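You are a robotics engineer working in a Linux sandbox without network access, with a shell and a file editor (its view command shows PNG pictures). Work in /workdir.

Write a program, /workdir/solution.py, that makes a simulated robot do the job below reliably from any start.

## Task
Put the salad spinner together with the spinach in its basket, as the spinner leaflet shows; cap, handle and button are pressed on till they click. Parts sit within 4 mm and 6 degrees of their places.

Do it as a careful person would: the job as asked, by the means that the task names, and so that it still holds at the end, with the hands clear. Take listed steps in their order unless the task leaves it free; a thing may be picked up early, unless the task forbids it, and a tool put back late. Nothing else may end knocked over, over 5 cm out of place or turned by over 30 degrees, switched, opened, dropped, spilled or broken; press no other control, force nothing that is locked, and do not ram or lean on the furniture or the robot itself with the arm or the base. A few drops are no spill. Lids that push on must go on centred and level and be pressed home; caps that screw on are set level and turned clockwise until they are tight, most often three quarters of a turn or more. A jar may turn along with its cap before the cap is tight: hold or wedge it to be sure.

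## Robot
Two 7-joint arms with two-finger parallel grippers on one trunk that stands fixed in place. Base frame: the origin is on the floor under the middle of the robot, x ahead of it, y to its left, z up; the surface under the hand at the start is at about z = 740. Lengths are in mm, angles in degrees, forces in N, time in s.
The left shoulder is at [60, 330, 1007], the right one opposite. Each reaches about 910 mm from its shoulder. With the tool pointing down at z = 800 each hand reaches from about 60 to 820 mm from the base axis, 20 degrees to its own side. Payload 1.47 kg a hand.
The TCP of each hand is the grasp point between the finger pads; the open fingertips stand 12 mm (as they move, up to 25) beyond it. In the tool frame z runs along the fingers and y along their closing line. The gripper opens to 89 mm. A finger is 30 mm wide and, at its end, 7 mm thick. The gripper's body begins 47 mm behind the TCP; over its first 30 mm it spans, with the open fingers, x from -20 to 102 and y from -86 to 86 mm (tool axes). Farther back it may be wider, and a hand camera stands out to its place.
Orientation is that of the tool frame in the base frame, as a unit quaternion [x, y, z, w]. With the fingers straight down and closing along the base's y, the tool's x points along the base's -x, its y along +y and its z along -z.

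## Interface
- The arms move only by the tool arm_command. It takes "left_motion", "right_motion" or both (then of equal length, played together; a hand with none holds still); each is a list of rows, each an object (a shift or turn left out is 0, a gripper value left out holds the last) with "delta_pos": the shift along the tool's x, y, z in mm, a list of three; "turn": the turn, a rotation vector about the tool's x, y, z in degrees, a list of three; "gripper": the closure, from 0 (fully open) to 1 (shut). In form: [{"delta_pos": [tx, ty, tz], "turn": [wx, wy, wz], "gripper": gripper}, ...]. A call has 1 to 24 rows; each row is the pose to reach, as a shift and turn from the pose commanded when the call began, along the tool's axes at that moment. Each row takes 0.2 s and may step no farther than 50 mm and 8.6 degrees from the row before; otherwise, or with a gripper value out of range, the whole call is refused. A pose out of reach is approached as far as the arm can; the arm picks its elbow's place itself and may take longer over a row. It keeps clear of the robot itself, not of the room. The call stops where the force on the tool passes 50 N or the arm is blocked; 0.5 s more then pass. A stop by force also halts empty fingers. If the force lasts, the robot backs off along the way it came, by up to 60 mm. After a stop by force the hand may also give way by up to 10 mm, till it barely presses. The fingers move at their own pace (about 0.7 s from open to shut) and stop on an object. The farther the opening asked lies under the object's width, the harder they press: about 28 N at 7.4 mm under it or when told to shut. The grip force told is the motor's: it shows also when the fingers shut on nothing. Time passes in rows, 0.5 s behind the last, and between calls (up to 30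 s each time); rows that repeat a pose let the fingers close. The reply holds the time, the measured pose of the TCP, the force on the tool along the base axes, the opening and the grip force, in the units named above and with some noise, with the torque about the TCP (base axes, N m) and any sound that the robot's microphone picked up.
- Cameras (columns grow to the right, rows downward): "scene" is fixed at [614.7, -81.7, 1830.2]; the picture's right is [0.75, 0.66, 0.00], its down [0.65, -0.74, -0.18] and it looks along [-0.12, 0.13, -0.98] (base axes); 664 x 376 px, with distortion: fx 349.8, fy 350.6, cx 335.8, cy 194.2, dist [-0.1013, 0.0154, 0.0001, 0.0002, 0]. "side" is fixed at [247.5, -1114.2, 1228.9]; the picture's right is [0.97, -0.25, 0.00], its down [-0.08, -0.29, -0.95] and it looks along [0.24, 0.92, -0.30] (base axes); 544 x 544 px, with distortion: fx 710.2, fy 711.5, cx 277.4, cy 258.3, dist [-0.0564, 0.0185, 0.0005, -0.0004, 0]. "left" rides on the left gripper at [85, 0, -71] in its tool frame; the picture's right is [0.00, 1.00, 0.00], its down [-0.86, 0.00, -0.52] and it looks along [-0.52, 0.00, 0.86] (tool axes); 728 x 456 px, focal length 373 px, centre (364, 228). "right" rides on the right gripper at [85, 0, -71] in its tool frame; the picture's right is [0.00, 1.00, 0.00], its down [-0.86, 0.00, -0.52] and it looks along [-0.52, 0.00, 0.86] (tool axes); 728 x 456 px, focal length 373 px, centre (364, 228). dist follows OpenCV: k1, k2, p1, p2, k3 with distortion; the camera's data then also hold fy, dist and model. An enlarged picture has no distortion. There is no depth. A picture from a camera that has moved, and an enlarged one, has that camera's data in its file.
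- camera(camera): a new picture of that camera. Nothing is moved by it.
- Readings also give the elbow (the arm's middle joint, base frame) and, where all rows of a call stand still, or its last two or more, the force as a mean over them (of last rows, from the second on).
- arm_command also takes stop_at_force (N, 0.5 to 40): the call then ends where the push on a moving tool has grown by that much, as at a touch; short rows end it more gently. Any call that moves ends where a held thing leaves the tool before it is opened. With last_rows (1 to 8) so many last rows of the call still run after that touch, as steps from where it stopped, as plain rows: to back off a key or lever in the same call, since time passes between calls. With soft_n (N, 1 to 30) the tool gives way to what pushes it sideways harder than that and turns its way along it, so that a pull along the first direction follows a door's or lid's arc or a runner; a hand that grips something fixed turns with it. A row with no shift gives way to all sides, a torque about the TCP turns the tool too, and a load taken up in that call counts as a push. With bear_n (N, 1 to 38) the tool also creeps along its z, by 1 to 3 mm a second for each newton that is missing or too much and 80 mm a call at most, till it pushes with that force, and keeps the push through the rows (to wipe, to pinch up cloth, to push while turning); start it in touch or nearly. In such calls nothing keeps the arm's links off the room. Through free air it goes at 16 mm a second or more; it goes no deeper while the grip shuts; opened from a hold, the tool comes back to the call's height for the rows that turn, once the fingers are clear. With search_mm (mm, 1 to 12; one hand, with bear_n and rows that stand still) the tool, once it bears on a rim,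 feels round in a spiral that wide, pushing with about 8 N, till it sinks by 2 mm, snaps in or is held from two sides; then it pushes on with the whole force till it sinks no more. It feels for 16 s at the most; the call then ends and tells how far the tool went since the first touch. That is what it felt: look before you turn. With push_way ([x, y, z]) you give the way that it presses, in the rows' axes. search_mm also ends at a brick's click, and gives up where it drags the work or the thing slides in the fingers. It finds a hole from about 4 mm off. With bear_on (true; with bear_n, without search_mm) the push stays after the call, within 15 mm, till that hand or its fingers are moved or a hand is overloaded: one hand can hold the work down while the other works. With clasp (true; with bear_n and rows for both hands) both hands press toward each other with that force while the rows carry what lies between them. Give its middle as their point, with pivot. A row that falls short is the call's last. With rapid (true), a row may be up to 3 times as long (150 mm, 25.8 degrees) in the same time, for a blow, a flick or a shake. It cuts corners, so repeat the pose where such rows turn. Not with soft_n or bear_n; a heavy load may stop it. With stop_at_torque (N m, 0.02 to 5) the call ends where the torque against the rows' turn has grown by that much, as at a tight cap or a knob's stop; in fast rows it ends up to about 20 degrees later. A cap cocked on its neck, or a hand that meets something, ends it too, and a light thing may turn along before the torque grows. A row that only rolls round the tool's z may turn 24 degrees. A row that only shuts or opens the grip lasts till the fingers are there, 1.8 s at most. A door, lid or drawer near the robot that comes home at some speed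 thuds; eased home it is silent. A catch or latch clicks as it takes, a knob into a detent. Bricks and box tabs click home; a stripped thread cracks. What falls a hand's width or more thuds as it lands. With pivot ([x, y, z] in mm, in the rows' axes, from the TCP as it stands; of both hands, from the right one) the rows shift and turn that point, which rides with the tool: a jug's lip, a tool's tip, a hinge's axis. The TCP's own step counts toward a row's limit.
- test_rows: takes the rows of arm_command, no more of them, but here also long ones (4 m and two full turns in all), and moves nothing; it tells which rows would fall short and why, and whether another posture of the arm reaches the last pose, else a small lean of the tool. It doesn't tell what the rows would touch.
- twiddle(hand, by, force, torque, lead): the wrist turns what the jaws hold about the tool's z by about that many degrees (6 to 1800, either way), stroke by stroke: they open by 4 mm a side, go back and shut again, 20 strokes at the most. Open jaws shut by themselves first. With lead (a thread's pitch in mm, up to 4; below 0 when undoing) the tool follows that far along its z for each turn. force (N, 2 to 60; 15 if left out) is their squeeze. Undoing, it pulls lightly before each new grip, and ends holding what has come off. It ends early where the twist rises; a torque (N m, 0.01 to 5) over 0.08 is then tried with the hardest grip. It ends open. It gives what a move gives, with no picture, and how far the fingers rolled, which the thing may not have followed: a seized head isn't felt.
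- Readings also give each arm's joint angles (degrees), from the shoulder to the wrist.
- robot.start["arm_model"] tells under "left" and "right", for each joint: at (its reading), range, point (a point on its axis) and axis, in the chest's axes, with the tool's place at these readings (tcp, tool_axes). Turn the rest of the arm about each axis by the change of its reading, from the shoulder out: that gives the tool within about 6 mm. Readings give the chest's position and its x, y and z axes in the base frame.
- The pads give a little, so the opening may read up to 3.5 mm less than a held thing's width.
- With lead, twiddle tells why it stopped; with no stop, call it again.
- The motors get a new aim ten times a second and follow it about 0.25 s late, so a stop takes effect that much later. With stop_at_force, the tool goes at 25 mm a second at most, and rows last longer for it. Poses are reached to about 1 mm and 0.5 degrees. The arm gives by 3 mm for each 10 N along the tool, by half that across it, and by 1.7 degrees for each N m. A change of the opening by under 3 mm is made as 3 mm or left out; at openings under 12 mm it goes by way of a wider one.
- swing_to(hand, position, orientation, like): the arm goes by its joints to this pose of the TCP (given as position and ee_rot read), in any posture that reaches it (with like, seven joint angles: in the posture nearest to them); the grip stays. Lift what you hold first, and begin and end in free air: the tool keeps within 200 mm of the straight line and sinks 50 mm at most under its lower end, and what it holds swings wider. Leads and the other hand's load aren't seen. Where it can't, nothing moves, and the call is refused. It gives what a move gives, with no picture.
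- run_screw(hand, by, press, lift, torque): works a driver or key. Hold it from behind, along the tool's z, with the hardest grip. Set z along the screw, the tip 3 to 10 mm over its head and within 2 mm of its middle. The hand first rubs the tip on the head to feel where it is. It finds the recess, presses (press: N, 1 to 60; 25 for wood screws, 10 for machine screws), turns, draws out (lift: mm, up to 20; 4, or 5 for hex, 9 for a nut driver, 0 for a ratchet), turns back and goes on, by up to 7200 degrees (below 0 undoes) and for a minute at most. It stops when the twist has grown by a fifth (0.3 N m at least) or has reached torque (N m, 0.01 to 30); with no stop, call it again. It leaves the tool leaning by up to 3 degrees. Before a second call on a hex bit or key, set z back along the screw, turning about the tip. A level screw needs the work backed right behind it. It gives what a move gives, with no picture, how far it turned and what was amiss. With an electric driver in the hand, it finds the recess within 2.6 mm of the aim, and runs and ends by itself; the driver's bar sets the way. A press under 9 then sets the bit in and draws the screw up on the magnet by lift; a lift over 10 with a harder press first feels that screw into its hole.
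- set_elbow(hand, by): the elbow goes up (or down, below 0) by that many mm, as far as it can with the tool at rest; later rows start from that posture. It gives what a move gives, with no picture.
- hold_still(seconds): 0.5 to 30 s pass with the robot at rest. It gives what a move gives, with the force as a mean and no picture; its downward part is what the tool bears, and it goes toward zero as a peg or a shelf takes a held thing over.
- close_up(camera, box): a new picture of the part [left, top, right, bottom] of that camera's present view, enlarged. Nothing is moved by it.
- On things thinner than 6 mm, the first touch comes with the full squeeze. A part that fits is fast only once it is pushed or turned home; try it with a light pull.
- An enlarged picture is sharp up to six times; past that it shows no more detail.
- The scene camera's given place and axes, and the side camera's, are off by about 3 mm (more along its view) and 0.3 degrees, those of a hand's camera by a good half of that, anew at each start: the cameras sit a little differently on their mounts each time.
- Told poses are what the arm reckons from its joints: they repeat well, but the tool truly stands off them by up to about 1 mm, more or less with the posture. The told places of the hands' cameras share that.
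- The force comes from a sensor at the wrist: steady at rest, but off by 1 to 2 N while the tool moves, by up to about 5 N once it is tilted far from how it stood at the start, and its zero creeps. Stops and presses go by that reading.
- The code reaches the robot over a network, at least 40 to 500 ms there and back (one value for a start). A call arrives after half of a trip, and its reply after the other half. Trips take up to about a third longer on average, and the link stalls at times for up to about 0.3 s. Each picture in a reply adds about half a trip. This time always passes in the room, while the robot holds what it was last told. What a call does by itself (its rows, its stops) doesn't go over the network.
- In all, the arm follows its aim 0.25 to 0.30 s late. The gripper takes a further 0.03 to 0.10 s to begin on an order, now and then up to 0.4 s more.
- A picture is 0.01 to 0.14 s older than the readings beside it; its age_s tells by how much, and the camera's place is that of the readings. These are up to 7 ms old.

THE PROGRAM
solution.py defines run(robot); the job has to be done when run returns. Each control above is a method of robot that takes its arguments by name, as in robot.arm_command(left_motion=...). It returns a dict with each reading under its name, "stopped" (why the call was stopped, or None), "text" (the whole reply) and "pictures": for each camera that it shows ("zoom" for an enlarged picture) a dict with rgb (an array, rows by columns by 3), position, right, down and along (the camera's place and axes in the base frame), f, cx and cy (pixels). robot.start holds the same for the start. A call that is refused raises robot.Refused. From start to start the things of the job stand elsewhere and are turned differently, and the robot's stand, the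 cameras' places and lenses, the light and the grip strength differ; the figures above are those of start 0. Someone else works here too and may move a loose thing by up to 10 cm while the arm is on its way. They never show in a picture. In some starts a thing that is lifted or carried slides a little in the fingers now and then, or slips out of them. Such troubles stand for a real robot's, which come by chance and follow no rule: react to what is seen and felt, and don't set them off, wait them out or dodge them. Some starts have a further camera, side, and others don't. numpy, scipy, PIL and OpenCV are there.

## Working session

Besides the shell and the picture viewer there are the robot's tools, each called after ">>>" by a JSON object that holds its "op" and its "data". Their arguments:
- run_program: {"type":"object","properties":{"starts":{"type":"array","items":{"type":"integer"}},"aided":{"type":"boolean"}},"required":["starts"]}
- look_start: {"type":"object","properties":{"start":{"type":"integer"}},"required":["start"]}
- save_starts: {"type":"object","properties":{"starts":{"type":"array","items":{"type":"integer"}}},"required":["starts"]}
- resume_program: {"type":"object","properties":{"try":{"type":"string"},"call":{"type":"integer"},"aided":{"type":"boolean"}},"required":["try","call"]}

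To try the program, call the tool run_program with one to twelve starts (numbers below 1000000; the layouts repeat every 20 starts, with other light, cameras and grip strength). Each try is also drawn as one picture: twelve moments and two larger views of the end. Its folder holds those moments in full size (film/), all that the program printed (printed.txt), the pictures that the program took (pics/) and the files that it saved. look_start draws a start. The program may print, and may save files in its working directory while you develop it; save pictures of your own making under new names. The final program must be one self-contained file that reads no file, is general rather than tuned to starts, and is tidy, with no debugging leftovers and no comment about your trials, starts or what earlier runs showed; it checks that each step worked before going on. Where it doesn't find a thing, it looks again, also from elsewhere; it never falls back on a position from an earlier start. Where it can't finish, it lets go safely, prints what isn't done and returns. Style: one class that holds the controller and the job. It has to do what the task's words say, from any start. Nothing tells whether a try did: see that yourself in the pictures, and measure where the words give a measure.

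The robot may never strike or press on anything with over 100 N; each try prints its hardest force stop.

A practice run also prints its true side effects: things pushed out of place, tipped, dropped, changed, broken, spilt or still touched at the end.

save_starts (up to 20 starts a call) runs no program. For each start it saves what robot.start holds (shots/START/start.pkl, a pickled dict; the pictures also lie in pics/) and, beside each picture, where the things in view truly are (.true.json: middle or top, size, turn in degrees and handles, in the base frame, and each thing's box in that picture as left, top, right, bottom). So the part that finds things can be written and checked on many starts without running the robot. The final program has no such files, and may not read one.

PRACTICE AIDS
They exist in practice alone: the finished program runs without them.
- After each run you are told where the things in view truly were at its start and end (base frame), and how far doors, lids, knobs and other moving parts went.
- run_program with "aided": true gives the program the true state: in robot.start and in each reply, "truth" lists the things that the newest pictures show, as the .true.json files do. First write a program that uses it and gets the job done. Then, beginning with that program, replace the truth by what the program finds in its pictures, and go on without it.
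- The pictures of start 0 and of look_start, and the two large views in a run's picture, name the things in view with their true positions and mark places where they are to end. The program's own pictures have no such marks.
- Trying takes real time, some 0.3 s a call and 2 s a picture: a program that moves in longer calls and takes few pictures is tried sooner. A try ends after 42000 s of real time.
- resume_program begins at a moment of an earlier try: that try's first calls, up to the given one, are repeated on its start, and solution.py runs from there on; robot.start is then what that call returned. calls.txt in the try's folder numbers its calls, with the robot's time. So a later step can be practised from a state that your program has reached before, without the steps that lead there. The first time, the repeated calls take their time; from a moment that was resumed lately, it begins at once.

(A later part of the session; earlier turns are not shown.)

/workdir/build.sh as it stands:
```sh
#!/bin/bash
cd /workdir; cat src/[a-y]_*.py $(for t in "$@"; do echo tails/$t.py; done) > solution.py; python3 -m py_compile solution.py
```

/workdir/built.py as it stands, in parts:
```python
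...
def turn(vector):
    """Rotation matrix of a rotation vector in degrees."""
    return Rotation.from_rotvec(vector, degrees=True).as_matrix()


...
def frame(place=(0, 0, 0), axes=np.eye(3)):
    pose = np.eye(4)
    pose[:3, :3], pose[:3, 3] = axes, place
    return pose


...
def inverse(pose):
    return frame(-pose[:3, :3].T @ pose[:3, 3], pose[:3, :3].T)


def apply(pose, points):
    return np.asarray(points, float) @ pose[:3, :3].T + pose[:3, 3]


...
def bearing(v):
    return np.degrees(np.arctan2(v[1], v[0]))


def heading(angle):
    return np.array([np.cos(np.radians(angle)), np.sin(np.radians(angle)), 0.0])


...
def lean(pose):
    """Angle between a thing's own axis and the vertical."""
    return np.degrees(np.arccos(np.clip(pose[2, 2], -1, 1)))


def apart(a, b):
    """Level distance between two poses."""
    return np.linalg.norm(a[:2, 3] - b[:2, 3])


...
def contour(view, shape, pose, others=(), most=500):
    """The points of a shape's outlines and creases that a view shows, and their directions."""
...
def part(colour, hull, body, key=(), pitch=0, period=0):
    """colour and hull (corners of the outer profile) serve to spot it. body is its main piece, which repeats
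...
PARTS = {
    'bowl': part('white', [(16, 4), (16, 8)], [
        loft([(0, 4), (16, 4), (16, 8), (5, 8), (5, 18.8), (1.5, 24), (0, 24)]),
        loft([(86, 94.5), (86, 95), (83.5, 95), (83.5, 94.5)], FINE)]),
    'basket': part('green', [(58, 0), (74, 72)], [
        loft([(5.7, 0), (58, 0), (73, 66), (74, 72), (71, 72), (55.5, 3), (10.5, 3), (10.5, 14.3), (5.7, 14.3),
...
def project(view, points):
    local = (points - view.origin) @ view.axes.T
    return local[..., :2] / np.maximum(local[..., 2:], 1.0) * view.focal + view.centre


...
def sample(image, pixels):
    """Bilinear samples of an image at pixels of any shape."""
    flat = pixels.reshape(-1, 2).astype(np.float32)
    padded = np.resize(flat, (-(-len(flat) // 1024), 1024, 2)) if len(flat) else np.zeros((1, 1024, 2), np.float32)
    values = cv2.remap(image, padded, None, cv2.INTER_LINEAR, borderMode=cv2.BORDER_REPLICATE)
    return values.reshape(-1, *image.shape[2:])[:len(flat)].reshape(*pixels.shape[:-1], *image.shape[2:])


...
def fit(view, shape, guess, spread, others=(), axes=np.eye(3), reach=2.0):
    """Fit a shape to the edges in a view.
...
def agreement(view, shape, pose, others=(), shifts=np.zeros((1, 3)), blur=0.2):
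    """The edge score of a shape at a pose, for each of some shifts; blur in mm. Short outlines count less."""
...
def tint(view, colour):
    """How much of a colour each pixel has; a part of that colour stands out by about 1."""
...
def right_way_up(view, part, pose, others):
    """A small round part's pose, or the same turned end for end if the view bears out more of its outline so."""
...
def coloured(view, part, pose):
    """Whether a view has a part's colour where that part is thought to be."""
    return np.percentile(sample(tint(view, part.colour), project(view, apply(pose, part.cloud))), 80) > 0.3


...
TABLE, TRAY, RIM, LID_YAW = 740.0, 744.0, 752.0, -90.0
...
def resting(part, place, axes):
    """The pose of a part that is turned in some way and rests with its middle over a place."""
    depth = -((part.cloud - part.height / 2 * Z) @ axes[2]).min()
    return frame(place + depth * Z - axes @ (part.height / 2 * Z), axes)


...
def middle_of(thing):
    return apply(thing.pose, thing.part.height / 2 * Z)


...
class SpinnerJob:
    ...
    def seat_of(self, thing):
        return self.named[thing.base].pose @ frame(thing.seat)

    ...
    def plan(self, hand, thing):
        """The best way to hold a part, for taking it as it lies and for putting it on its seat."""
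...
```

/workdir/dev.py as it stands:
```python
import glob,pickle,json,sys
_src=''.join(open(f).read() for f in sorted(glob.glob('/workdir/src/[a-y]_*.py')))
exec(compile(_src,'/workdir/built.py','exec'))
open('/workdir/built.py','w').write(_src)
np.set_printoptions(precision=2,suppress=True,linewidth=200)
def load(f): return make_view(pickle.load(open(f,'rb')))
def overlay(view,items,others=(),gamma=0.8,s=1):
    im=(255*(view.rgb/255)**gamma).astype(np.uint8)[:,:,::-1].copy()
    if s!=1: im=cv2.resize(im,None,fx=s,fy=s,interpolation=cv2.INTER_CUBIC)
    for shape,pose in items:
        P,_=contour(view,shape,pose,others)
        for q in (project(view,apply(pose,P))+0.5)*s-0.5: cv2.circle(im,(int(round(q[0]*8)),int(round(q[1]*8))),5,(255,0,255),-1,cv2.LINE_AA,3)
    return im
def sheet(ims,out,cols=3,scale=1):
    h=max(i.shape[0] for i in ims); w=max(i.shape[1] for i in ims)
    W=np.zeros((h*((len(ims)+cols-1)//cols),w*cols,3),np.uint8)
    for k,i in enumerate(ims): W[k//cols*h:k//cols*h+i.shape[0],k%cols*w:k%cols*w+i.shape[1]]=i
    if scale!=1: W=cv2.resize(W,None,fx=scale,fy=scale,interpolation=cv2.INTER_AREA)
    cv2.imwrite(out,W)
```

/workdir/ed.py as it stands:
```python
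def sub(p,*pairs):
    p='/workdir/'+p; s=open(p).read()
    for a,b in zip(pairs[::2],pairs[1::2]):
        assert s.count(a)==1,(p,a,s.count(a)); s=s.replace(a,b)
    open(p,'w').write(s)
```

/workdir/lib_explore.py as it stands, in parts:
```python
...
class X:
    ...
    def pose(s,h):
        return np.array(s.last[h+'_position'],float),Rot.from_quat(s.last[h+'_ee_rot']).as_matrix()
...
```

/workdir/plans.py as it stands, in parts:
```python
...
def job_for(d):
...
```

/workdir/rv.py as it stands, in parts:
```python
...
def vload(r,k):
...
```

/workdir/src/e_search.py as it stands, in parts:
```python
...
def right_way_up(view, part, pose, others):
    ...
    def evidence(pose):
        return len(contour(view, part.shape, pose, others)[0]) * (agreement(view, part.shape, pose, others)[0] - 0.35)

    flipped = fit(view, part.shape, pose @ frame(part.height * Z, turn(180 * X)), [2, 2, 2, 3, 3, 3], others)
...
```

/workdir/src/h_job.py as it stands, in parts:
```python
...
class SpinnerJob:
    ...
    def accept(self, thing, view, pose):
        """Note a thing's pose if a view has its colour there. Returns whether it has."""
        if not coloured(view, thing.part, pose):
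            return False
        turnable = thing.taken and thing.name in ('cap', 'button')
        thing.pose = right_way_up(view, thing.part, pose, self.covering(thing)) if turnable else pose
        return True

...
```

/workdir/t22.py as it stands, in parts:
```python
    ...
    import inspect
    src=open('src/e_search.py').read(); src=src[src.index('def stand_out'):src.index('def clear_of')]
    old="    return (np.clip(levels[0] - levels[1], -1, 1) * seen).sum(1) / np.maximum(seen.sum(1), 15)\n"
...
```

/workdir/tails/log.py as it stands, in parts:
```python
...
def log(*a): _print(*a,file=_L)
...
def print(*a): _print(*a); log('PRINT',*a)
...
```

```bash
cd /workdir && cat > t29.py <<'EOF'
# offline: righting plans for fallen small parts
from plans import *
rng=np.random.default_rng(int(sys.argv[1]))
for d in rng.permutation(sorted(glob.glob('shots/*')))[:int(sys.argv[2])]:
    j=job_for(d); k=0
    for s in j.steps:
        if s.name=='spinach': s.seat=31.5*heading(120*k)+8*Z; k+=1
        if s.name in('gear','cap','handle','button'):
          for case in ('lie','lie near','lie lid','down','down lid','up near'):
            a=rng.uniform(-180,180)
            r={'lie':rng.uniform(130,200),'lie near':rng.uniform(95,115),'lie lid':rng.uniform(55,70),'down':rng.uniform(120,200),'down lid':rng.uniform(55,70),'up near':rng.uniform(100,120)}[case]
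            if 'lid' in case: a=rng.choice([0,180])+rng.uniform(-25,25)
            elif abs(a)<50: a+=100
            p=np.array([*(j.bowl.pose[:3,3]+r*heading(a))[:2],839 if 'lid' in case else TRAY])
            if case.startswith('down') and s.name=='gear': continue
            tilt={'l':{'gear':90,'cap':90,'handle':84,'button':79}[s.name],'d':180,'u':0}[case[0]]
            s.pose=resting(s.part,p,turn(rng.uniform(0,360)*Z)@turn(tilt*Y)); s.taken=True
            out=[]; t0=time.time()
            for n in range(5):
                aside=middle_of(s)[1]-j.bowl.pose[1,3]; hand=j.last_hand if abs(aside)<90 else 'left' if aside>0 else 'right'
                try: h=j.plan(hand,s)
                except RuntimeError: out.append(hand[0]+':none'); continue
                j.last_hand=hand
                if h.tries: out.append(hand[0]+':OK%.0f'%(180-lean(s.pose@h.grip))); break
                out.append('%s:w%.0f %.0f>%.0f lean%.0f'%(hand[0],h.width,180-lean(s.pose@h.grip),180-lean(h.rest@h.grip),lean(h.rest)))
                t=lean(h.rest); ax=h.rest[:3,2]
                s.pose=resting(s.part,np.array([*apply(h.rest,s.part.height/2*Z)[:2],TRAY]),turn(bearing(ax)*Z)@turn((0 if t<30 else 180 if t>160 else 88)*Y))
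            print(d[6:],s.name,case,'r%.0f a%.0f'%(r,a),*out,'%.0fs'%(time.time()-t0),flush=True)
        s.pose=j.seat_of(s); s.seated=True
EOF
(python3 t29.py 1 2 > p1.txt 2>&1 & python3 t29.py 2 2 > p2.txt 2>&1; wait); cat p1.txt p2.txt
```

```text
1 gear lie r162 a-71 r:OK12 0s
1 gear lie near r114 a95 l:w16 12>0 lean90 l:OK12 1s
1 gear lie lid r67 a181 l:OK12 0s
1 gear up near r100 a-151 l:none r:none l:none r:none l:none 5s
1 cap lie r188 a79 l:w19 0>66 lean24 l:OK0 1s
1 cap lie near r103 a94 l:none l:none l:none l:none l:none 2s
1 cap lie lid r67 a196 r:OK0 0s
1 cap down r152 a55 l:w19 0>66 lean114 l:w19 0>66 lean22 l:OK0 2s
1 cap down lid r61 a16 l:w19 0>0 lean180 l:w19 0>66 lean114 l:w19 0>66 lean22 l:OK0 4s
1 cap up near r105 a116 l:w19 0>0 lean0 l:OK0 1s
1 handle lie r139 a71 l:OK24 0s
1 handle lie near r104 a82 l:OK12 0s
1 handle lie lid r67 a201 l:OK0 0s
1 handle down r131 a100 l:w23 0>66 lean114 l:OK0 1s
1 handle down lid r59 a192 l:w23 48>12 lean120 l:OK0 2s
1 handle up near r114 a61 l:OK12 0s
1 button lie r158 a-69 r:OK0 0s
1 button lie near r105 a57 r:none l:none r:none l:none r:none 1s
1 button lie lid r55 a17 l:OK0 0s
1 button down r122 a110 l:w26 0>66 lean114 l:OK0 1s
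1 button down lid r64 a5 l:w26 48>12 lean120 l:OK0 2s
1 button up near r111 a102 l:w26 0>0 lean0 l:OK0 2s
18 gear lie r143 a-168 l:OK12 0s
18 gear lie near r101 a-128 l:none r:none l:none r:none l:none 2s
18 gear lie lid r67 a156 r:OK12 0s
18 gear up near r100 a-151 r:none l:none r:none l:none r:none 5s
18 cap lie r137 a-158 l:w15 0>0 lean90 l:w19 12>66 lean10 l:OK12 2s
18 cap lie near r97 a135 l:none r:none l:none r:none l:none 2s
18 cap lie lid r55 a9 r:OK0 0s
18 cap down r172 a-121 r:w19 0>66 lean114 r:OK0 2s
18 cap down lid r62 a203 r:w19 0>0 lean180 r:w19 0>66 lean114 r:OK0 3s
18 cap up near r108 a121 l:w19 12>12 lean0 l:OK12 1s
18 handle lie r171 a54 l:OK12 0s
18 handle lie near r108 a52 l:none r:none l:none r:none l:none 1s
18 handle lie lid r67 a197 r:OK0 0s
18 handle down r162 a146 l:w23 0>66 lean114 l:OK0 2s
18 handle down lid r58 a186 l:w23 0>66 lean114 l:OK0 2s
18 handle up near r113 a-167 l:OK12 0s
18 button lie r161 a79 l:OK12 0s
18 button lie near r114 a74 l:none l:none l:none l:none l:none 1s
18 button lie lid r61 a-1 r:OK0 0s
18 button down r185 a58 l:w26 48>12 lean120 l:OK0 1s
18 button down lid r58 a175 l:w26 0>66 lean114 l:OK0 1s
18 button up near r120 a171 l:OK0 0s
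14 gear lie r160 a-126 r:OK12 0s
14 gear lie near r105 a-113 r:w16 12>0 lean87 r:OK12 1s
14 gear lie lid r58 a187 r:OK12 0s
14 gear up near r108 a143 r:w24 0>0 lean0 r:OK0 1s
14 cap lie r143 a-118 r:w15 0>0 lean90 r:OK0 1s
14 cap lie near r105 a96 l:none l:none l:none l:none l:none 2s
14 cap lie lid r63 a194 r:OK0 0s
14 cap down r125 a-73 r:w19 0>66 lean114 r:OK0 1s
14 cap down lid r57 a170 r:w19 0>66 lean114 r:OK0 1s
14 cap up near r115 a-77 r:OK12 0s
14 handle lie r162 a-113 r:OK12 0s
14 handle lie near r100 a141 r:none l:none r:none l:none r:none 2s
14 handle lie lid r70 a19 l:OK0 0s
14 handle down r128 a77 l:w23 0>66 lean114 l:OK0 1s
14 handle down lid r70 a187 l:w23 0>66 lean114 l:OK0 2s
14 handle up near r118 a71 l:OK0 0s
14 button lie r157 a-125 r:OK0 0s
14 button lie near r101 a-87 r:OK12 0s
14 button lie lid r68 a16 r:OK12 0s
14 button down r142 a-175 r:w26 0>66 lean114 r:OK0 1s
14 button down lid r68 a173 r:w26 0>66 lean114 r:OK0 2s
14 button up near r107 a91 l:w26 12>12 lean0 l:OK0 1s
8 gear lie r149 a84 l:OK12 0s
8 gear lie near r114 a135 l:w16 12>0 lean87 l:OK12 1s
8 gear lie lid r56 a-0 l:OK12 0s
8 gear up near r106 a-80 r:w24 0>0 lean0 r:OK0 1s
8 cap lie r143 a86 l:OK0 0s
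8 cap lie near r111 a-172 l:OK0 0s
8 cap lie lid r68 a176 l:OK0 0s
8 cap down r145 a75 l:w19 0>66 lean114 l:OK0 1s
8 cap down lid r61 a185 l:w19 0>66 lean114 l:OK0 2s
8 cap up near r114 a151 l:w19 0>0 lean0 l:OK0 1s
8 handle lie r164 a148 l:OK0 0s
8 handle lie near r100 a-56 l:none r:w36 12>0 lean81 r:OK0 1s
8 handle lie lid r67 a160 r:OK0 0s
8 handle down r124 a-141 r:w23 0>66 lean114 r:OK0 1s
8 handle down lid r57 a191 r:w23 0>66 lean114 r:OK0 2s
8 handle up near r116 a-78 r:OK0 0s
8 button lie r178 a53 l:OK0 0s
8 button lie near r111 a-107 r:w30 12>0 lean79 r:OK0 1s
8 button lie lid r58 a164 r:OK0 0s
8 button down r140 a-107 r:w26 0>66 lean114 r:OK0 1s
8 button down lid r65 a205 r:w26 0>66 lean114 r:OK0 1s
8 button up near r113 a-109 r:w26 12>12 lean0 r:OK12 1s
```

```bash
cd /workdir && cat > t30.py <<'EOF'
# offline: colour level of true parts at their fitted poses; right_way_up in confirm views
from rv import *
import re,collections
lev=collections.defaultdict(list); flips=[]
for f in sorted(glob.glob('runs/02[567]*/log.txt'))[int(sys.argv[1])::2]:
    r=f.split('/')[1]
    for l in open(f):
        m=re.match(r'  MEASURE (\S+) (\S+) (\S+) #(\d+) score (\S+) z \S+ err \[(.*?)\]',l)
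        if not m or m[1] not in('inspect','pose_near'): continue
        err=np.linalg.norm(np.float32(m[6].split())[:2]); k=int(m[4]); sc=float(m[5])
        v=vload(r,k); part=PARTS[v.fit[0]]; pose=v.fit[1]
        if sc<0.4: continue
        c=np.percentile(sample(tint(v,part.colour),project(v,apply(pose,part.cloud))),80)
        lev[m[3],err<6].append((round(float(c),2),r[:3]+':'+r.split('start')[-1],k))
        if m[3] in('cap','button') and err<6:
            others=[(PARTS[n].shape,p) for n,p,s in v.poses if s and n not in('spinach',m[3])]
            T=min((t for t in v.truth if t['name'].endswith(m[3])),key=lambda t:1)
            q=right_way_up(v,part,pose,others)
            if abs(lean(q)-T['tilt'])>30 or lean(inverse(q)@pose)>90: print(r,k,m[2],m[3],'fit %.0f -> %.0f true'%(lean(pose),lean(q)),T['tilt'],T['centre'])
            flips.append(1)
for k in sorted(lev): print(k,len(lev[k]),sorted(lev[k])[:3] if k[1] else sorted(lev[k])[::-1][:8])
print(len(flips))
EOF
(python3 t30.py 0 > p1.txt 2>&1 & python3 t30.py 1 > p2.txt 2>&1; wait); cat p1.txt p2.txt | cut -c1-260
```

```text
027_start13 157 identify cap fit 12 -> 173 true 180 [652.0, 37.0, 847.0]
027_start13 157 identify cap fit 12 -> 173 true 180 [652.0, 37.0, 847.0]
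027_start13 160 identify cap fit 12 -> 174 true 180 [652.0, 37.0, 847.0]
027_start13 160 identify cap fit 12 -> 174 true 180 [652.0, 37.0, 847.0]
027_start13 163 identify cap fit 12 -> 174 true 180 [652.0, 37.0, 847.0]
027_start13 163 identify cap fit 12 -> 174 true 180 [652.0, 37.0, 847.0]
027_start13 166 identify cap fit 12 -> 174 true 180 [652.0, 37.0, 847.0]
027_start13 166 identify cap fit 12 -> 174 true 180 [652.0, 37.0, 847.0]
027_start13 169 identify cap fit 12 -> 174 true 180 [652.0, 37.0, 847.0]
027_start13 169 identify cap fit 12 -> 174 true 180 [652.0, 37.0, 847.0]
027_start13 172 identify cap fit 12 -> 173 true 180 [652.0, 37.0, 847.0]
027_start13 172 identify cap fit 12 -> 173 true 180 [652.0, 37.0, 847.0]
027_start6 123 identify cap fit 11 -> 168 true 180 [517.0, -130.0, 748.0]
027_start6 123 identify cap fit 11 -> 168 true 180 [517.0, -130.0, 748.0]
027_start6 124 take cap fit 0 -> 179 true 180 [517.0, -130.0, 748.0]
027_start6 127 identify cap fit 30 -> 153 true 180 [493.0, -44.0, 860.0]
027_start6 127 identify cap fit 30 -> 153 true 180 [493.0, -44.0, 860.0]
027_start6 130 identify cap fit 30 -> 153 true 180 [493.0, -44.0, 860.0]
027_start6 130 identify cap fit 30 -> 153 true 180 [493.0, -44.0, 860.0]
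027_start6 133 identify cap fit 30 -> 153 true 180 [493.0, -44.0, 860.0]
027_start6 133 identify cap fit 30 -> 153 true 180 [493.0, -44.0, 860.0]
027_start6 136 identify cap fit 30 -> 152 true 180 [493.0, -44.0, 860.0]
027_start6 136 identify cap fit 30 -> 152 true 180 [493.0, -44.0, 860.0]
027_start6 139 identify cap fit 30 -> 152 true 180 [493.0, -44.0, 860.0]
027_start6 139 identify cap fit 30 -> 152 true 180 [493.0, -44.0, 860.0]
027_start6 142 identify cap fit 30 -> 152 true 180 [493.0, -44.0, 860.0]
027_start6 142 identify cap fit 30 -> 152 true 180 [493.0, -44.0, 860.0]
('basket', np.True_) 36 [(0.94, '025:5', 47), (0.98, '025:5', 28), (0.99, '026:9', 42)]
('bowl', np.True_) 15 [(5.66, '027:11', 21), (5.69, '026:1', 20), (5.82, '027:6', 18)]
('button', np.False_) 14 [(0.0, '027:6', 176), (0.0, '027:6', 175), (0.0, '027:6', 174), (0.0, '027:6', 173), (0.0, '027:6', 172), (0.0, '027:6', 171), (0.0, '027:6', 170), (0.0, '027:13', 251)]
('button', np.True_) 23 [(1.0, '025:5', 17), (1.0, '025:5', 94), (1.0, '025:5', 95)]
('cap', np.False_) 3 [(3.2, '026:1', 17), (2.89, '026:1', 78), (2.86, '026:1', 79)]
('cap', np.True_) 52 [(1.73, '027:13', 172), (1.73, '027:13', 172), (1.74, '027:13', 157)]
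('disc', np.True_) 35 [(6.33, '026:7', 10), (6.77, '026:9', 45), (6.82, '026:9', 44)]
('gear', np.True_) 44 [(0.63, '026:7', 58), (0.64, '026:1', 63), (0.69, '026:7', 12)]
('handle', np.False_) 2 [(1.0, '025:5', 87), (1.0, '025:5', 16)]
('handle', np.True_) 37 [(0.99, '027:6', 162), (1.0, '025:5', 16), (1.0, '025:5', 87)]
('lid', np.True_) 50 [(1.0, '025:5', 12), (1.0, '025:5', 56), (1.0, '025:5', 61)]
('wheel', np.True_) 60 [(4.84, '025:5', 74), (5.41, '027:6', 109), (5.55, '027:11', 55)]
75
026_start3 74 confirm cap fit 0 -> 180 true 0 [620.0, -17.0, 861.0]
027_start10 121 identify cap fit 90 -> 86 true 86 [615.0, -56.0, 849.0]
027_start10 124 identify cap fit 91 -> 86 true 86 [615.0, -56.0, 849.0]
027_start10 127 identify cap fit 91 -> 86 true 86 [615.0, -56.0, 849.0]
027_start10 127 identify cap fit 91 -> 86 true 86 [615.0, -56.0, 849.0]
027_start10 130 identify cap fit 91 -> 85 true 86 [615.0, -56.0, 849.0]
027_start10 133 identify cap fit 91 -> 86 true 86 [615.0, -56.0, 849.0]
027_start10 133 identify cap fit 91 -> 86 true 86 [615.0, -56.0, 849.0]
027_start10 136 identify cap fit 91 -> 86 true 86 [615.0, -56.0, 849.0]
027_start12 110 identify cap fit 91 -> 87 true 86 [481.0, -74.0, 749.0]
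027_start12 110 identify cap fit 91 -> 87 true 86 [481.0, -74.0, 749.0]
027_start12 117 identify cap fit 91 -> 87 true 86 [481.0, -74.0, 749.0]
027_start12 124 identify cap fit 91 -> 91 true 86 [481.0, -74.0, 749.0]
027_start12 124 identify cap fit 91 -> 91 true 86 [481.0, -74.0, 749.0]
027_start12 131 identify cap fit 90 -> 90 true 86 [481.0, -74.0, 749.0]
027_start12 131 identify cap fit 90 -> 90 true 86 [481.0, -74.0, 749.0]
027_start12 138 identify cap fit 91 -> 88 true 86 [481.0, -74.0, 749.0]
027_start12 138 identify cap fit 91 -> 88 true 86 [481.0, -74.0, 749.0]
027_start2 133 identify cap fit 89 -> 92 true 86 [624.0, 30.0, 749.0]
027_start2 148 identify cap fit 89 -> 92 true 86 [624.0, 30.0, 749.0]
('basket', np.True_) 35 [(0.87, '026:3', 41), (0.97, '026:8', 44), (1.0, '026:0', 6)]
('bowl', np.True_) 13 [(5.89, '027:10', 18), (6.19, '027:2', 17), (6.77, '026:0', 17)]
('button', np.False_) 21 [(0.0, '027:2', 229), (0.0, '027:2', 228), (0.0, '027:2', 227), (0.0, '027:2', 226), (0.0, '027:2', 225), (0.0, '027:2', 224), (0.0, '027:2', 223), (0.0, '027:12', 173)]
('button', np.True_) 22 [(1.0, '026:0', 16), (1.0, '026:0', 83), (1.0, '026:0', 84)]
('cap', np.False_) 4 [(1.94, '027:12', 156), (1.71, '027:12', 157), (1.71, '027:12', 154), (0.79, '027:10', 109)]
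('cap', np.True_) 51 [(1.93, '026:8', 15), (2.14, '026:8', 86), (2.34, '027:10', 15)]
('disc', np.True_) 36 [(7.93, '026:0', 46), (7.94, '027:10', 11), (8.06, '026:3', 43)]
('gear', np.True_) 53 [(0.48, '026:8', 68), (0.56, '026:8', 64), (0.66, '027:2', 41)]
('handle', np.False_) 8 [(1.0, '027:2', 179), (1.0, '027:2', 165), (1.0, '027:2', 151), (1.0, '027:10', 155), (1.0, '027:10', 149), (1.0, '027:10', 146), (1.0, '027:10', 143), (1.0, '027:10', 139)]
('handle', np.True_) 42 [(1.0, '026:0', 15), (1.0, '026:0', 75), (1.0, '026:0', 76)]
('lid', np.True_) 40 [(1.0, '026:0', 11), (1.0, '026:0', 48), (1.0, '026:0', 49)]
('wheel', np.True_) 82 [(7.05, '027:12', 85), (7.5, '026:0', 13), (7.55, '027:2', 111)]
73
```

```bash
cd /workdir && grep -E "#(17|78|79) " runs/026_start1/log.txt | cut -c1-200; cat > t31.py <<'EOF'
from rv import *
import re
out=[]
for f in sorted(glob.glob('runs/02[3567]*/log.txt')):
    r=f.split('/')[1]; seen=set()
    for l in open(f):
        m=re.match(r'  MEASURE (\S+) (\S+) (cap|button) #(\d+) score (\S+) z \S+ err \[(.*?)\]',l)
        if not m or m[1] not in('inspect','pose_near') or m[4] in seen: continue
        seen.add(m[4]); err=np.linalg.norm(np.float32(m[6].split())[:2]); k=int(m[4])
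        if err>6: continue
        v=vload(r,k); part=PARTS[v.fit[0]]; pose=v.fit[1]
        if not coloured(v,part,pose): continue
        others=[(PARTS[n].shape,p) for n,p,s in v.poses if s and n not in('spinach',m[3])]
        T=[t for t in v.truth if t['name'].endswith(m[3])][0]
        fl=fit(v,part.shape,pose@frame(part.height*Z,turn(180*X)),[2,2,2,3,3,3],others)
        e=[(len(contour(v,part.shape,p,others)[0]),agreement(v,part.shape,p,others)[0]) for p in(pose,fl)]
        ev=[n*(a-.35) for n,a in e]
        if T['tilt']<30 and ev[0]-ev[1]>40: continue
        print(r,k,m[2],m[3],'true',T['tilt'],'lean %.0f/%.0f'%(lean(pose),lean(fl)),'n/a',*['%d/%.2f'%q for q in e],'ev %.0f %.0f'%tuple(ev))
EOF
python3 t31.py
```

```text
  SPOTS identify cap #17 10 0.44@487,-639 
  MEASURE pose_near identify cap #17 score 0.00 z 744.3 err [ -39.5 -374.7    0.8] yaw 0.0 lean 0.0/0 true [523.0, -267.0, 751.0]
  MEASURE pose_near identify cap #17 score 0.44 z 753.0 err [ -41.  -370.5    2. ] yaw 0.0 lean 90.1/0 true [523.0, -267.0, 751.0]
  SPOTS identify cap #78 10 0.51@492,35 
  MEASURE pose_near identify cap #78 score 0.28 z 743.9 err [-29.9 306.2   0.4] yaw 0.0 lean 0.0/0 true [523.0, -267.0, 751.0]
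  MEASURE pose_near identify cap #78 score 0.50 z 754.1 err [-30.8 308.5   2.7] yaw 0.0 lean 93.2/0 true [523.0, -267.0, 751.0]
  SPOTS identify cap #79 10 0.51@494,44 
  MEASURE pose_near identify cap #79 score 0.26 z 744.0 err [-27.7 306.9   0.5] yaw 0.0 lean 0.0/0 true [523.0, -267.0, 751.0]
  MEASURE pose_near identify cap #79 score 0.53 z 754.0 err [-28.6 313.4   2.4] yaw 0.0 lean 94.9/0 true [523.0, -267.0, 751.0]
023_start0 72 take cap true 0 lean 0/179 n/a 186/0.90 420/0.60 ev 102 103
023_start0 75 confirm cap true 0 lean 0/180 n/a 180/0.86 401/0.51 ev 93 65
023_start4 82 confirm cap true 0 lean 0/180 n/a 188/0.93 419/0.55 ev 109 83
025_start5 15 identify cap true 0 lean 0/179 n/a 144/0.86 378/0.44 ev 73 36
026_start0 69 take cap true 0 lean 0/179 n/a 186/0.89 422/0.54 ev 100 81
026_start0 72 confirm cap true 0 lean 0/180 n/a 187/0.84 403/0.51 ev 92 64
026_start1 83 take cap true 0 lean 0/179 n/a 185/0.90 420/0.50 ev 102 63
026_start1 86 confirm cap true 0 lean 0/180 n/a 188/0.86 416/0.52 ev 96 72
026_start3 14 identify cap true 0 lean 0/178 n/a 192/0.87 436/0.49 ev 99 62
026_start3 74 confirm cap true 0 lean 0/180 n/a 123/0.94 404/0.54 ev 72 78
026_start7 14 identify cap true 0 lean 0/179 n/a 192/0.92 439/0.53 ev 109 80
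026_start7 73 take cap true 0 lean 0/179 n/a 186/0.86 422/0.50 ev 95 63
026_start7 76 confirm cap true 0 lean 0/180 n/a 188/0.85 425/0.51 ev 94 68
026_start8 17 identify button true 0 lean 0/178 n/a 144/0.91 404/0.46 ev 80 44
026_start8 87 take cap true 0 lean 0/179 n/a 186/0.93 422/0.52 ev 107 70
026_start8 90 confirm cap true 0 lean 1/179 n/a 188/0.80 422/0.50 ev 84 62
026_start9 14 identify cap true 0 lean 0/179 n/a 188/0.86 437/0.49 ev 96 63
026_start9 75 confirm cap true 0 lean 1/180 n/a 188/0.87 423/0.50 ev 98 63
027_start10 15 identify cap true 0 lean 0/179 n/a 192/0.90 436/0.52 ev 106 75
027_start10 117 identify cap true 86 lean 87/95 n/a 178/0.86 365/0.59 ev 91 87
027_start10 118 take cap true 86 lean 88/92 n/a 180/0.81 383/0.42 ev 83 26
027_start10 121 identify cap true 86 lean 90/86 n/a 163/0.87 200/0.78 ev 85 86
027_start10 124 identify cap true 86 lean 91/86 n/a 160/0.87 200/0.79 ev 82 88
027_start10 127 identify cap true 86 lean 91/86 n/a 160/0.87 200/0.79 ev 83 88
027_start10 130 identify cap true 86 lean 91/85 n/a 162/0.87 198/0.79 ev 84 87
027_start10 133 identify cap true 86 lean 91/86 n/a 162/0.87 200/0.78 ev 84 85
027_start10 136 identify cap true 86 lean 91/86 n/a 160/0.87 200/0.77 ev 83 85
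027_start12 14 identify cap true 0 lean 0/179 n/a 192/0.89 437/0.51 ev 103 68
027_start12 96 identify cap true 86 lean 87/94 n/a 160/0.90 203/0.70 ev 88 71
027_start12 103 identify cap true 86 lean 89/91 n/a 160/0.81 160/0.79 ev 73 70
027_start12 110 identify cap true 86 lean 91/87 n/a 160/0.80 160/0.82 ev 72 76
027_start12 117 identify cap true 86 lean 91/87 n/a 160/0.79 160/0.85 ev 70 80
027_start12 124 identify cap true 86 lean 91/91 n/a 160/0.78 160/0.79 ev 69 71
027_start12 131 identify cap true 86 lean 90/90 n/a 160/0.81 160/0.81 ev 74 74
027_start12 138 identify cap true 86 lean 91/88 n/a 160/0.80 160/0.84 ev 71 78
027_start13 157 identify cap true 180 lean 12/173 n/a 144/0.70 366/0.72 ev 50 136
027_start13 160 identify cap true 180 lean 12/174 n/a 144/0.69 366/0.72 ev 49 135
027_start13 163 identify cap true 180 lean 12/174 n/a 144/0.68 367/0.73 ev 48 138
027_start13 166 identify cap true 180 lean 12/174 n/a 144/0.67 366/0.73 ev 47 139
027_start13 169 identify cap true 180 lean 12/174 n/a 144/0.68 366/0.72 ev 47 134
027_start13 172 identify cap true 180 lean 12/173 n/a 144/0.68 366/0.71 ev 47 133
027_start2 123 take cap true 0 lean 0/179 n/a 186/0.85 421/0.50 ev 94 64
027_start2 130 identify cap true 86 lean 84/97 n/a 179/0.76 375/0.46 ev 73 43
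027_start2 133 identify cap true 86 lean 89/92 n/a 160/0.86 174/0.84 ev 82 85
027_start2 136 identify cap true 86 lean 89/92 n/a 160/0.86 160/0.83 ev 82 76
027_start2 139 identify cap true 86 lean 89/92 n/a 160/0.86 160/0.83 ev 81 77
027_start2 142 identify cap true 86 lean 89/92 n/a 160/0.86 160/0.83 ev 82 77
027_start2 145 identify cap true 86 lean 89/91 n/a 160/0.86 160/0.84 ev 81 78
027_start2 148 identify cap true 86 lean 89/92 n/a 160/0.85 166/0.85 ev 80 83
027_start2 221 identify button true 77 lean 77/103 n/a 286/0.86 419/0.20 ev 146 -62
027_start2 222 take button true 77 lean 77/103 n/a 241/0.79 423/-0.00 ev 106 -150
027_start6 15 identify cap true 0 lean 0/180 n/a 144/0.92 378/0.48 ev 82 50
027_start6 123 identify cap true 180 lean 11/168 n/a 144/0.85 377/0.78 ev 72 162
027_start6 124 take cap true 180 lean 0/179 n/a 182/0.71 408/0.61 ev 66 108
027_start6 125 confirm cap true 180 lean 1/177 n/a 179/0.25 415/0.20 ev -17 -61
027_start6 127 identify cap true 180 lean 30/153 n/a 96/0.91 328/0.57 ev 54 72
027_start6 128 confirm cap true 180 lean 1/179 n/a 177/0.23 418/0.13 ev -21 -91
027_start6 130 identify cap true 180 lean 30/153 n/a 96/0.91 327/0.55 ev 54 65
027_start6 131 confirm cap true 180 lean 1/179 n/a 179/0.24 422/0.17 ev -19 -75
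027_start6 133 identify cap true 180 lean 30/153 n/a 96/0.91 325/0.57 ev 54 71
027_start6 136 identify cap true 180 lean 30/152 n/a 96/0.92 327/0.54 ev 54 62
027_start6 137 confirm cap true 180 lean 1/179 n/a 173/0.21 416/0.14 ev -25 -89
027_start6 139 identify cap true 180 lean 30/152 n/a 98/0.91 328/0.56 ev 55 70
027_start6 140 confirm cap true 180 lean 2/178 n/a 181/0.26 420/0.16 ev -17 -79
027_start6 142 identify cap true 180 lean 30/152 n/a 98/0.91 330/0.54 ev 55 64
```

```bash
cd /workdir && cat ed.py && python3 - <<'EOF'
from ed import sub
sub('src/e_search.py',"""        return len(contour(view, part.shape, pose, others)[0]) * (agreement(view, part.shape, pose, others)[0] - 0.35)
""","""        return len(contour(view, part.shape, pose, others)[0]) * (agreement(view, part.shape, pose, others)[0] - 0.47)
""")
sub('src/h_job.py',"""        turnable = thing.taken and thing.name in ('cap', 'button')
""","""        turnable = thing.taken and thing.name in ('cap', 'button') and apart(pose, self.seat_of(thing)) > 7
""")
EOF
./build.sh log drop
```

```text
def sub(p,*pairs):
    p='/workdir/'+p; s=open(p).read()
    for a,b in zip(pairs[::2],pairs[1::2]):
        assert s.count(a)==1,(p,a,s.count(a)); s=s.replace(a,b)
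    open(p,'w').write(s)
```

>>> {"op": "run_program", "data": {"starts": [2,6], "aided": true}}

```text
start 2: the program ran to its end; ended at 2498 s after 1223 calls; force stops 0; side effects: none; picture: runs/028_start2/film.png
truly, at the start (base frame, mm): spinner bowl middle [498.0, 76.0, 788.0], turned 101.0 degrees; spinner basket middle [564.0, 298.0, 780.0], turned -90.0 degrees; bunch of fresh spinach middle [680.0, 473.0, 760.0], turned -104.0 degrees; bunch of fresh spinach middle [547.0, 424.0, 764.0], turned 104.0 degrees; bunch of fresh spinach middle [442.0, 260.0, 764.0], turned 158.0 degrees; drive disc middle [430.0, 402.0, 765.0], turned -90.0 degrees; spinner lid middle [551.0, -148.0, 760.0], turned -90.0 degrees; small gear middle [494.0, -296.0, 752.0], turned -99.0 degrees; crank wheel middle [381.0, -141.0, 757.0], turned 79.0 degrees; axle cap middle [542.0, -271.0, 751.0], turned -23.0 degrees; crank handle middle [359.0, -228.0, 755.0], turned 93.0 degrees; brake button middle [417.0, -257.0, 759.0], turned -34.0 degrees; grey tray middle [498.0, -190.0, 745.0], turned -90.0 degrees; grey tray middle [498.0, 350.0, 745.0], turned -90.0 degrees
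truly, at the end (base frame, mm): spinner bowl middle [498.0, 76.0, 788.0], turned 101.0 degrees; spinner basket middle [498.0, 77.0, 784.0], turned -94.0 degrees; bunch of fresh spinach middle [680.0, 473.0, 760.0], turned -104.0 degrees; bunch of fresh spinach middle [547.0, 424.0, 764.0], turned 104.0 degrees; bunch of fresh spinach middle [442.0, 260.0, 764.0], turned 158.0 degrees; drive disc middle [499.0, 77.0, 835.0], turned -90.0 degrees; spinner lid middle [498.0, 76.0, 846.0], turned -92.0 degrees; small gear middle [453.0, -9.0, 752.0], turned 158.0 degrees; crank wheel middle [497.0, 34.0, 853.0], turned -93.0 degrees; axle cap middle [499.0, -27.0, 749.0], turned -171.0 degrees; crank handle middle [685.0, -254.0, 55.0], turned -125.0 degrees; brake button middle [500.0, 126.0, 855.0], turned 73.0 degrees; grey tray middle [498.0, -183.0, 745.0], turned -87.0 degrees; grey tray middle [498.0, 350.0, 745.0], turned -90.0 degrees; spinner leaflet middle [782.0, 34.0, 873.0], turned -92.0 degrees
Trying again: the basket has slipped out of the fingers.
Trying again: the gear has slipped out of the fingers.
Trying again: there is no way to take the gear.
Trying again: there is no way to take the gear.
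Trying again: there is no way to take the gear.
Trying again: there is no way to take the gear.
Trying again: there is no way to take the gear.
Trying again: the left arm cannot reach its goal.
Trying again: the left arm cannot reach its goal.
Trying again: the left arm cannot reach its goal.
Trying again: the left arm has met something.
Trying again: the left arm has met something.
Trying again: the wheel has slipped out of the fingers.
Trying again: the cap has slipped out of the fingers.
Trying again: the cap must first be set down in a better pose.
Trying again: the cap has slipped out of the fingers.
Trying again: there is no way to take the cap.
Trying again: the left arm cannot reach its goal.
Trying again: the left arm cannot reach its goal.
Trying again: there is no way to take the cap.
Trying again: there is no way to take the cap.
Trying again: the left arm cannot reach its goal.
Trying again: the left arm cannot reach its goal.
Trying again: the left arm cannot reach its goal.
The left arm keeps its posture.
Trying again: the handle has slipped out of the fingers.
Trying again: the handle has slipped out of the fingers.
Trying again: the handle is not to be seen.
Trying again: the handle is not to be seen.
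Trying again: the handle is not to be seen.
Trying again: the handle is not to be seen.
Trying again: the handle is not to be seen.
Trying again: the handle is not to be seen.
Trying again: the handle is not to be seen.
Trying again: the handle is not to be seen.
Trying again: the handle is not to be seen.
Trying again: the button has slipped out of the fingers.
Trying again: the button has slipped out of the fingers.
Trying again: the button must first be set down in a better pose.
The salad spinner is together.

start 6: the program ran to its end; ended at 1915 s after 879 calls; force stops 0; side effects: none; picture: runs/028_start6/film.png
truly, at the start (base frame, mm): spinner bowl middle [494.0, -16.0, 788.0], turned -108.0 degrees; spinner basket middle [614.0, 198.0, 780.0], turned -90.0 degrees; bunch of fresh spinach middle [656.0, 345.0, 764.0], turned -90.0 degrees; bunch of fresh spinach middle [588.0, 325.0, 764.0], turned -30.0 degrees; bunch of fresh spinach middle [442.0, 137.0, 764.0], turned -141.0 degrees; drive disc middle [480.0, 302.0, 765.0], turned -90.0 degrees; spinner lid middle [601.0, -248.0, 760.0], turned -90.0 degrees; small gear middle [545.0, -418.0, 752.0], turned 115.0 degrees; crank wheel middle [466.0, -207.0, 757.0], turned -169.0 degrees; axle cap middle [489.0, -330.0, 751.0], turned -12.0 degrees; crank handle middle [434.0, -328.0, 755.0], turned -163.0 degrees; brake button middle [488.0, -378.0, 759.0], turned 105.0 degrees; grey tray middle [548.0, 250.0, 745.0], turned -90.0 degrees; grey tray middle [548.0, -290.0, 745.0], turned -90.0 degrees
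truly, at the end (base frame, mm): spinner bowl middle [494.0, -16.0, 788.0], turned -108.0 degrees; spinner basket middle [495.0, -17.0, 784.0], turned -90.0 degrees; bunch of fresh spinach middle [656.0, 345.0, 764.0], turned -90.0 degrees; bunch of fresh spinach middle [588.0, 325.0, 764.0], turned -30.0 degrees; bunch of fresh spinach middle [442.0, 137.0, 764.0], turned -141.0 degrees; drive disc middle [496.0, -17.0, 835.0], turned -90.0 degrees; spinner lid middle [494.0, -17.0, 846.0], turned -92.0 degrees; small gear middle [495.0, -17.0, 847.0], turned 91.0 degrees; crank wheel middle [493.0, -60.0, 853.0], turned -91.0 degrees; axle cap middle [638.0, -265.0, 753.0], turned -10.0 degrees; crank handle middle [492.0, -80.0, 871.0], turned -159.0 degrees; brake button middle [495.0, 33.0, 855.0], turned 70.0 degrees; grey tray middle [548.0, 250.0, 745.0], turned -90.0 degrees; grey tray middle [548.0, -290.0, 745.0], turned -90.0 degrees; spinner leaflet middle [822.0, 68.0, 873.0], turned -90.0 degrees
Trying again: the gear has slipped out of the fingers.
Trying again: the gear must first be set down in a better pose.
Trying again: the gear has slipped out of the fingers.
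Trying again: the wheel has slipped out of the fingers.
Trying again: the cap has slipped out of the fingers.
Trying again: the cap must first be set down in a better pose.
Trying again: the cap is no longer where it was.
Trying again: the cap is no longer where it was.
Trying again: the cap is no longer where it was.
Trying again: the cap is no longer where it was.
Trying again: the cap is no longer where it was.
Trying again: the cap is no longer where it was.
Trying again: the cap is no longer where it was.
Trying again: the cap is no longer where it was.
Trying again: the cap is no longer where it was.
Trying again: the handle has slipped out of the fingers.
Trying again: the fingers cannot get down to the handle.
Trying again: the fingers cannot get down to the handle.
Trying again: the fingers cannot get down to the handle.
Trying again: the fingers cannot get down to the handle.
Trying again: the fingers cannot get down to the handle.
Trying again: the fingers cannot get down to the handle.
Trying again: the handle must first be set down in a better pose.
Trying again: the handle has slipped out of the fingers.
Trying again: the button has slipped out of the fingers.
Trying again: the button is no longer where it was.
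Trying again: the button must first be set down in a better pose.
Trying again: the button is no longer where it was.
Trying again: the button must first be set down in a better pose.
Trying again: the fingers cannot get down to the button.
Trying again: the button has slipped out of the fingers.
The salad spinner is together.
```

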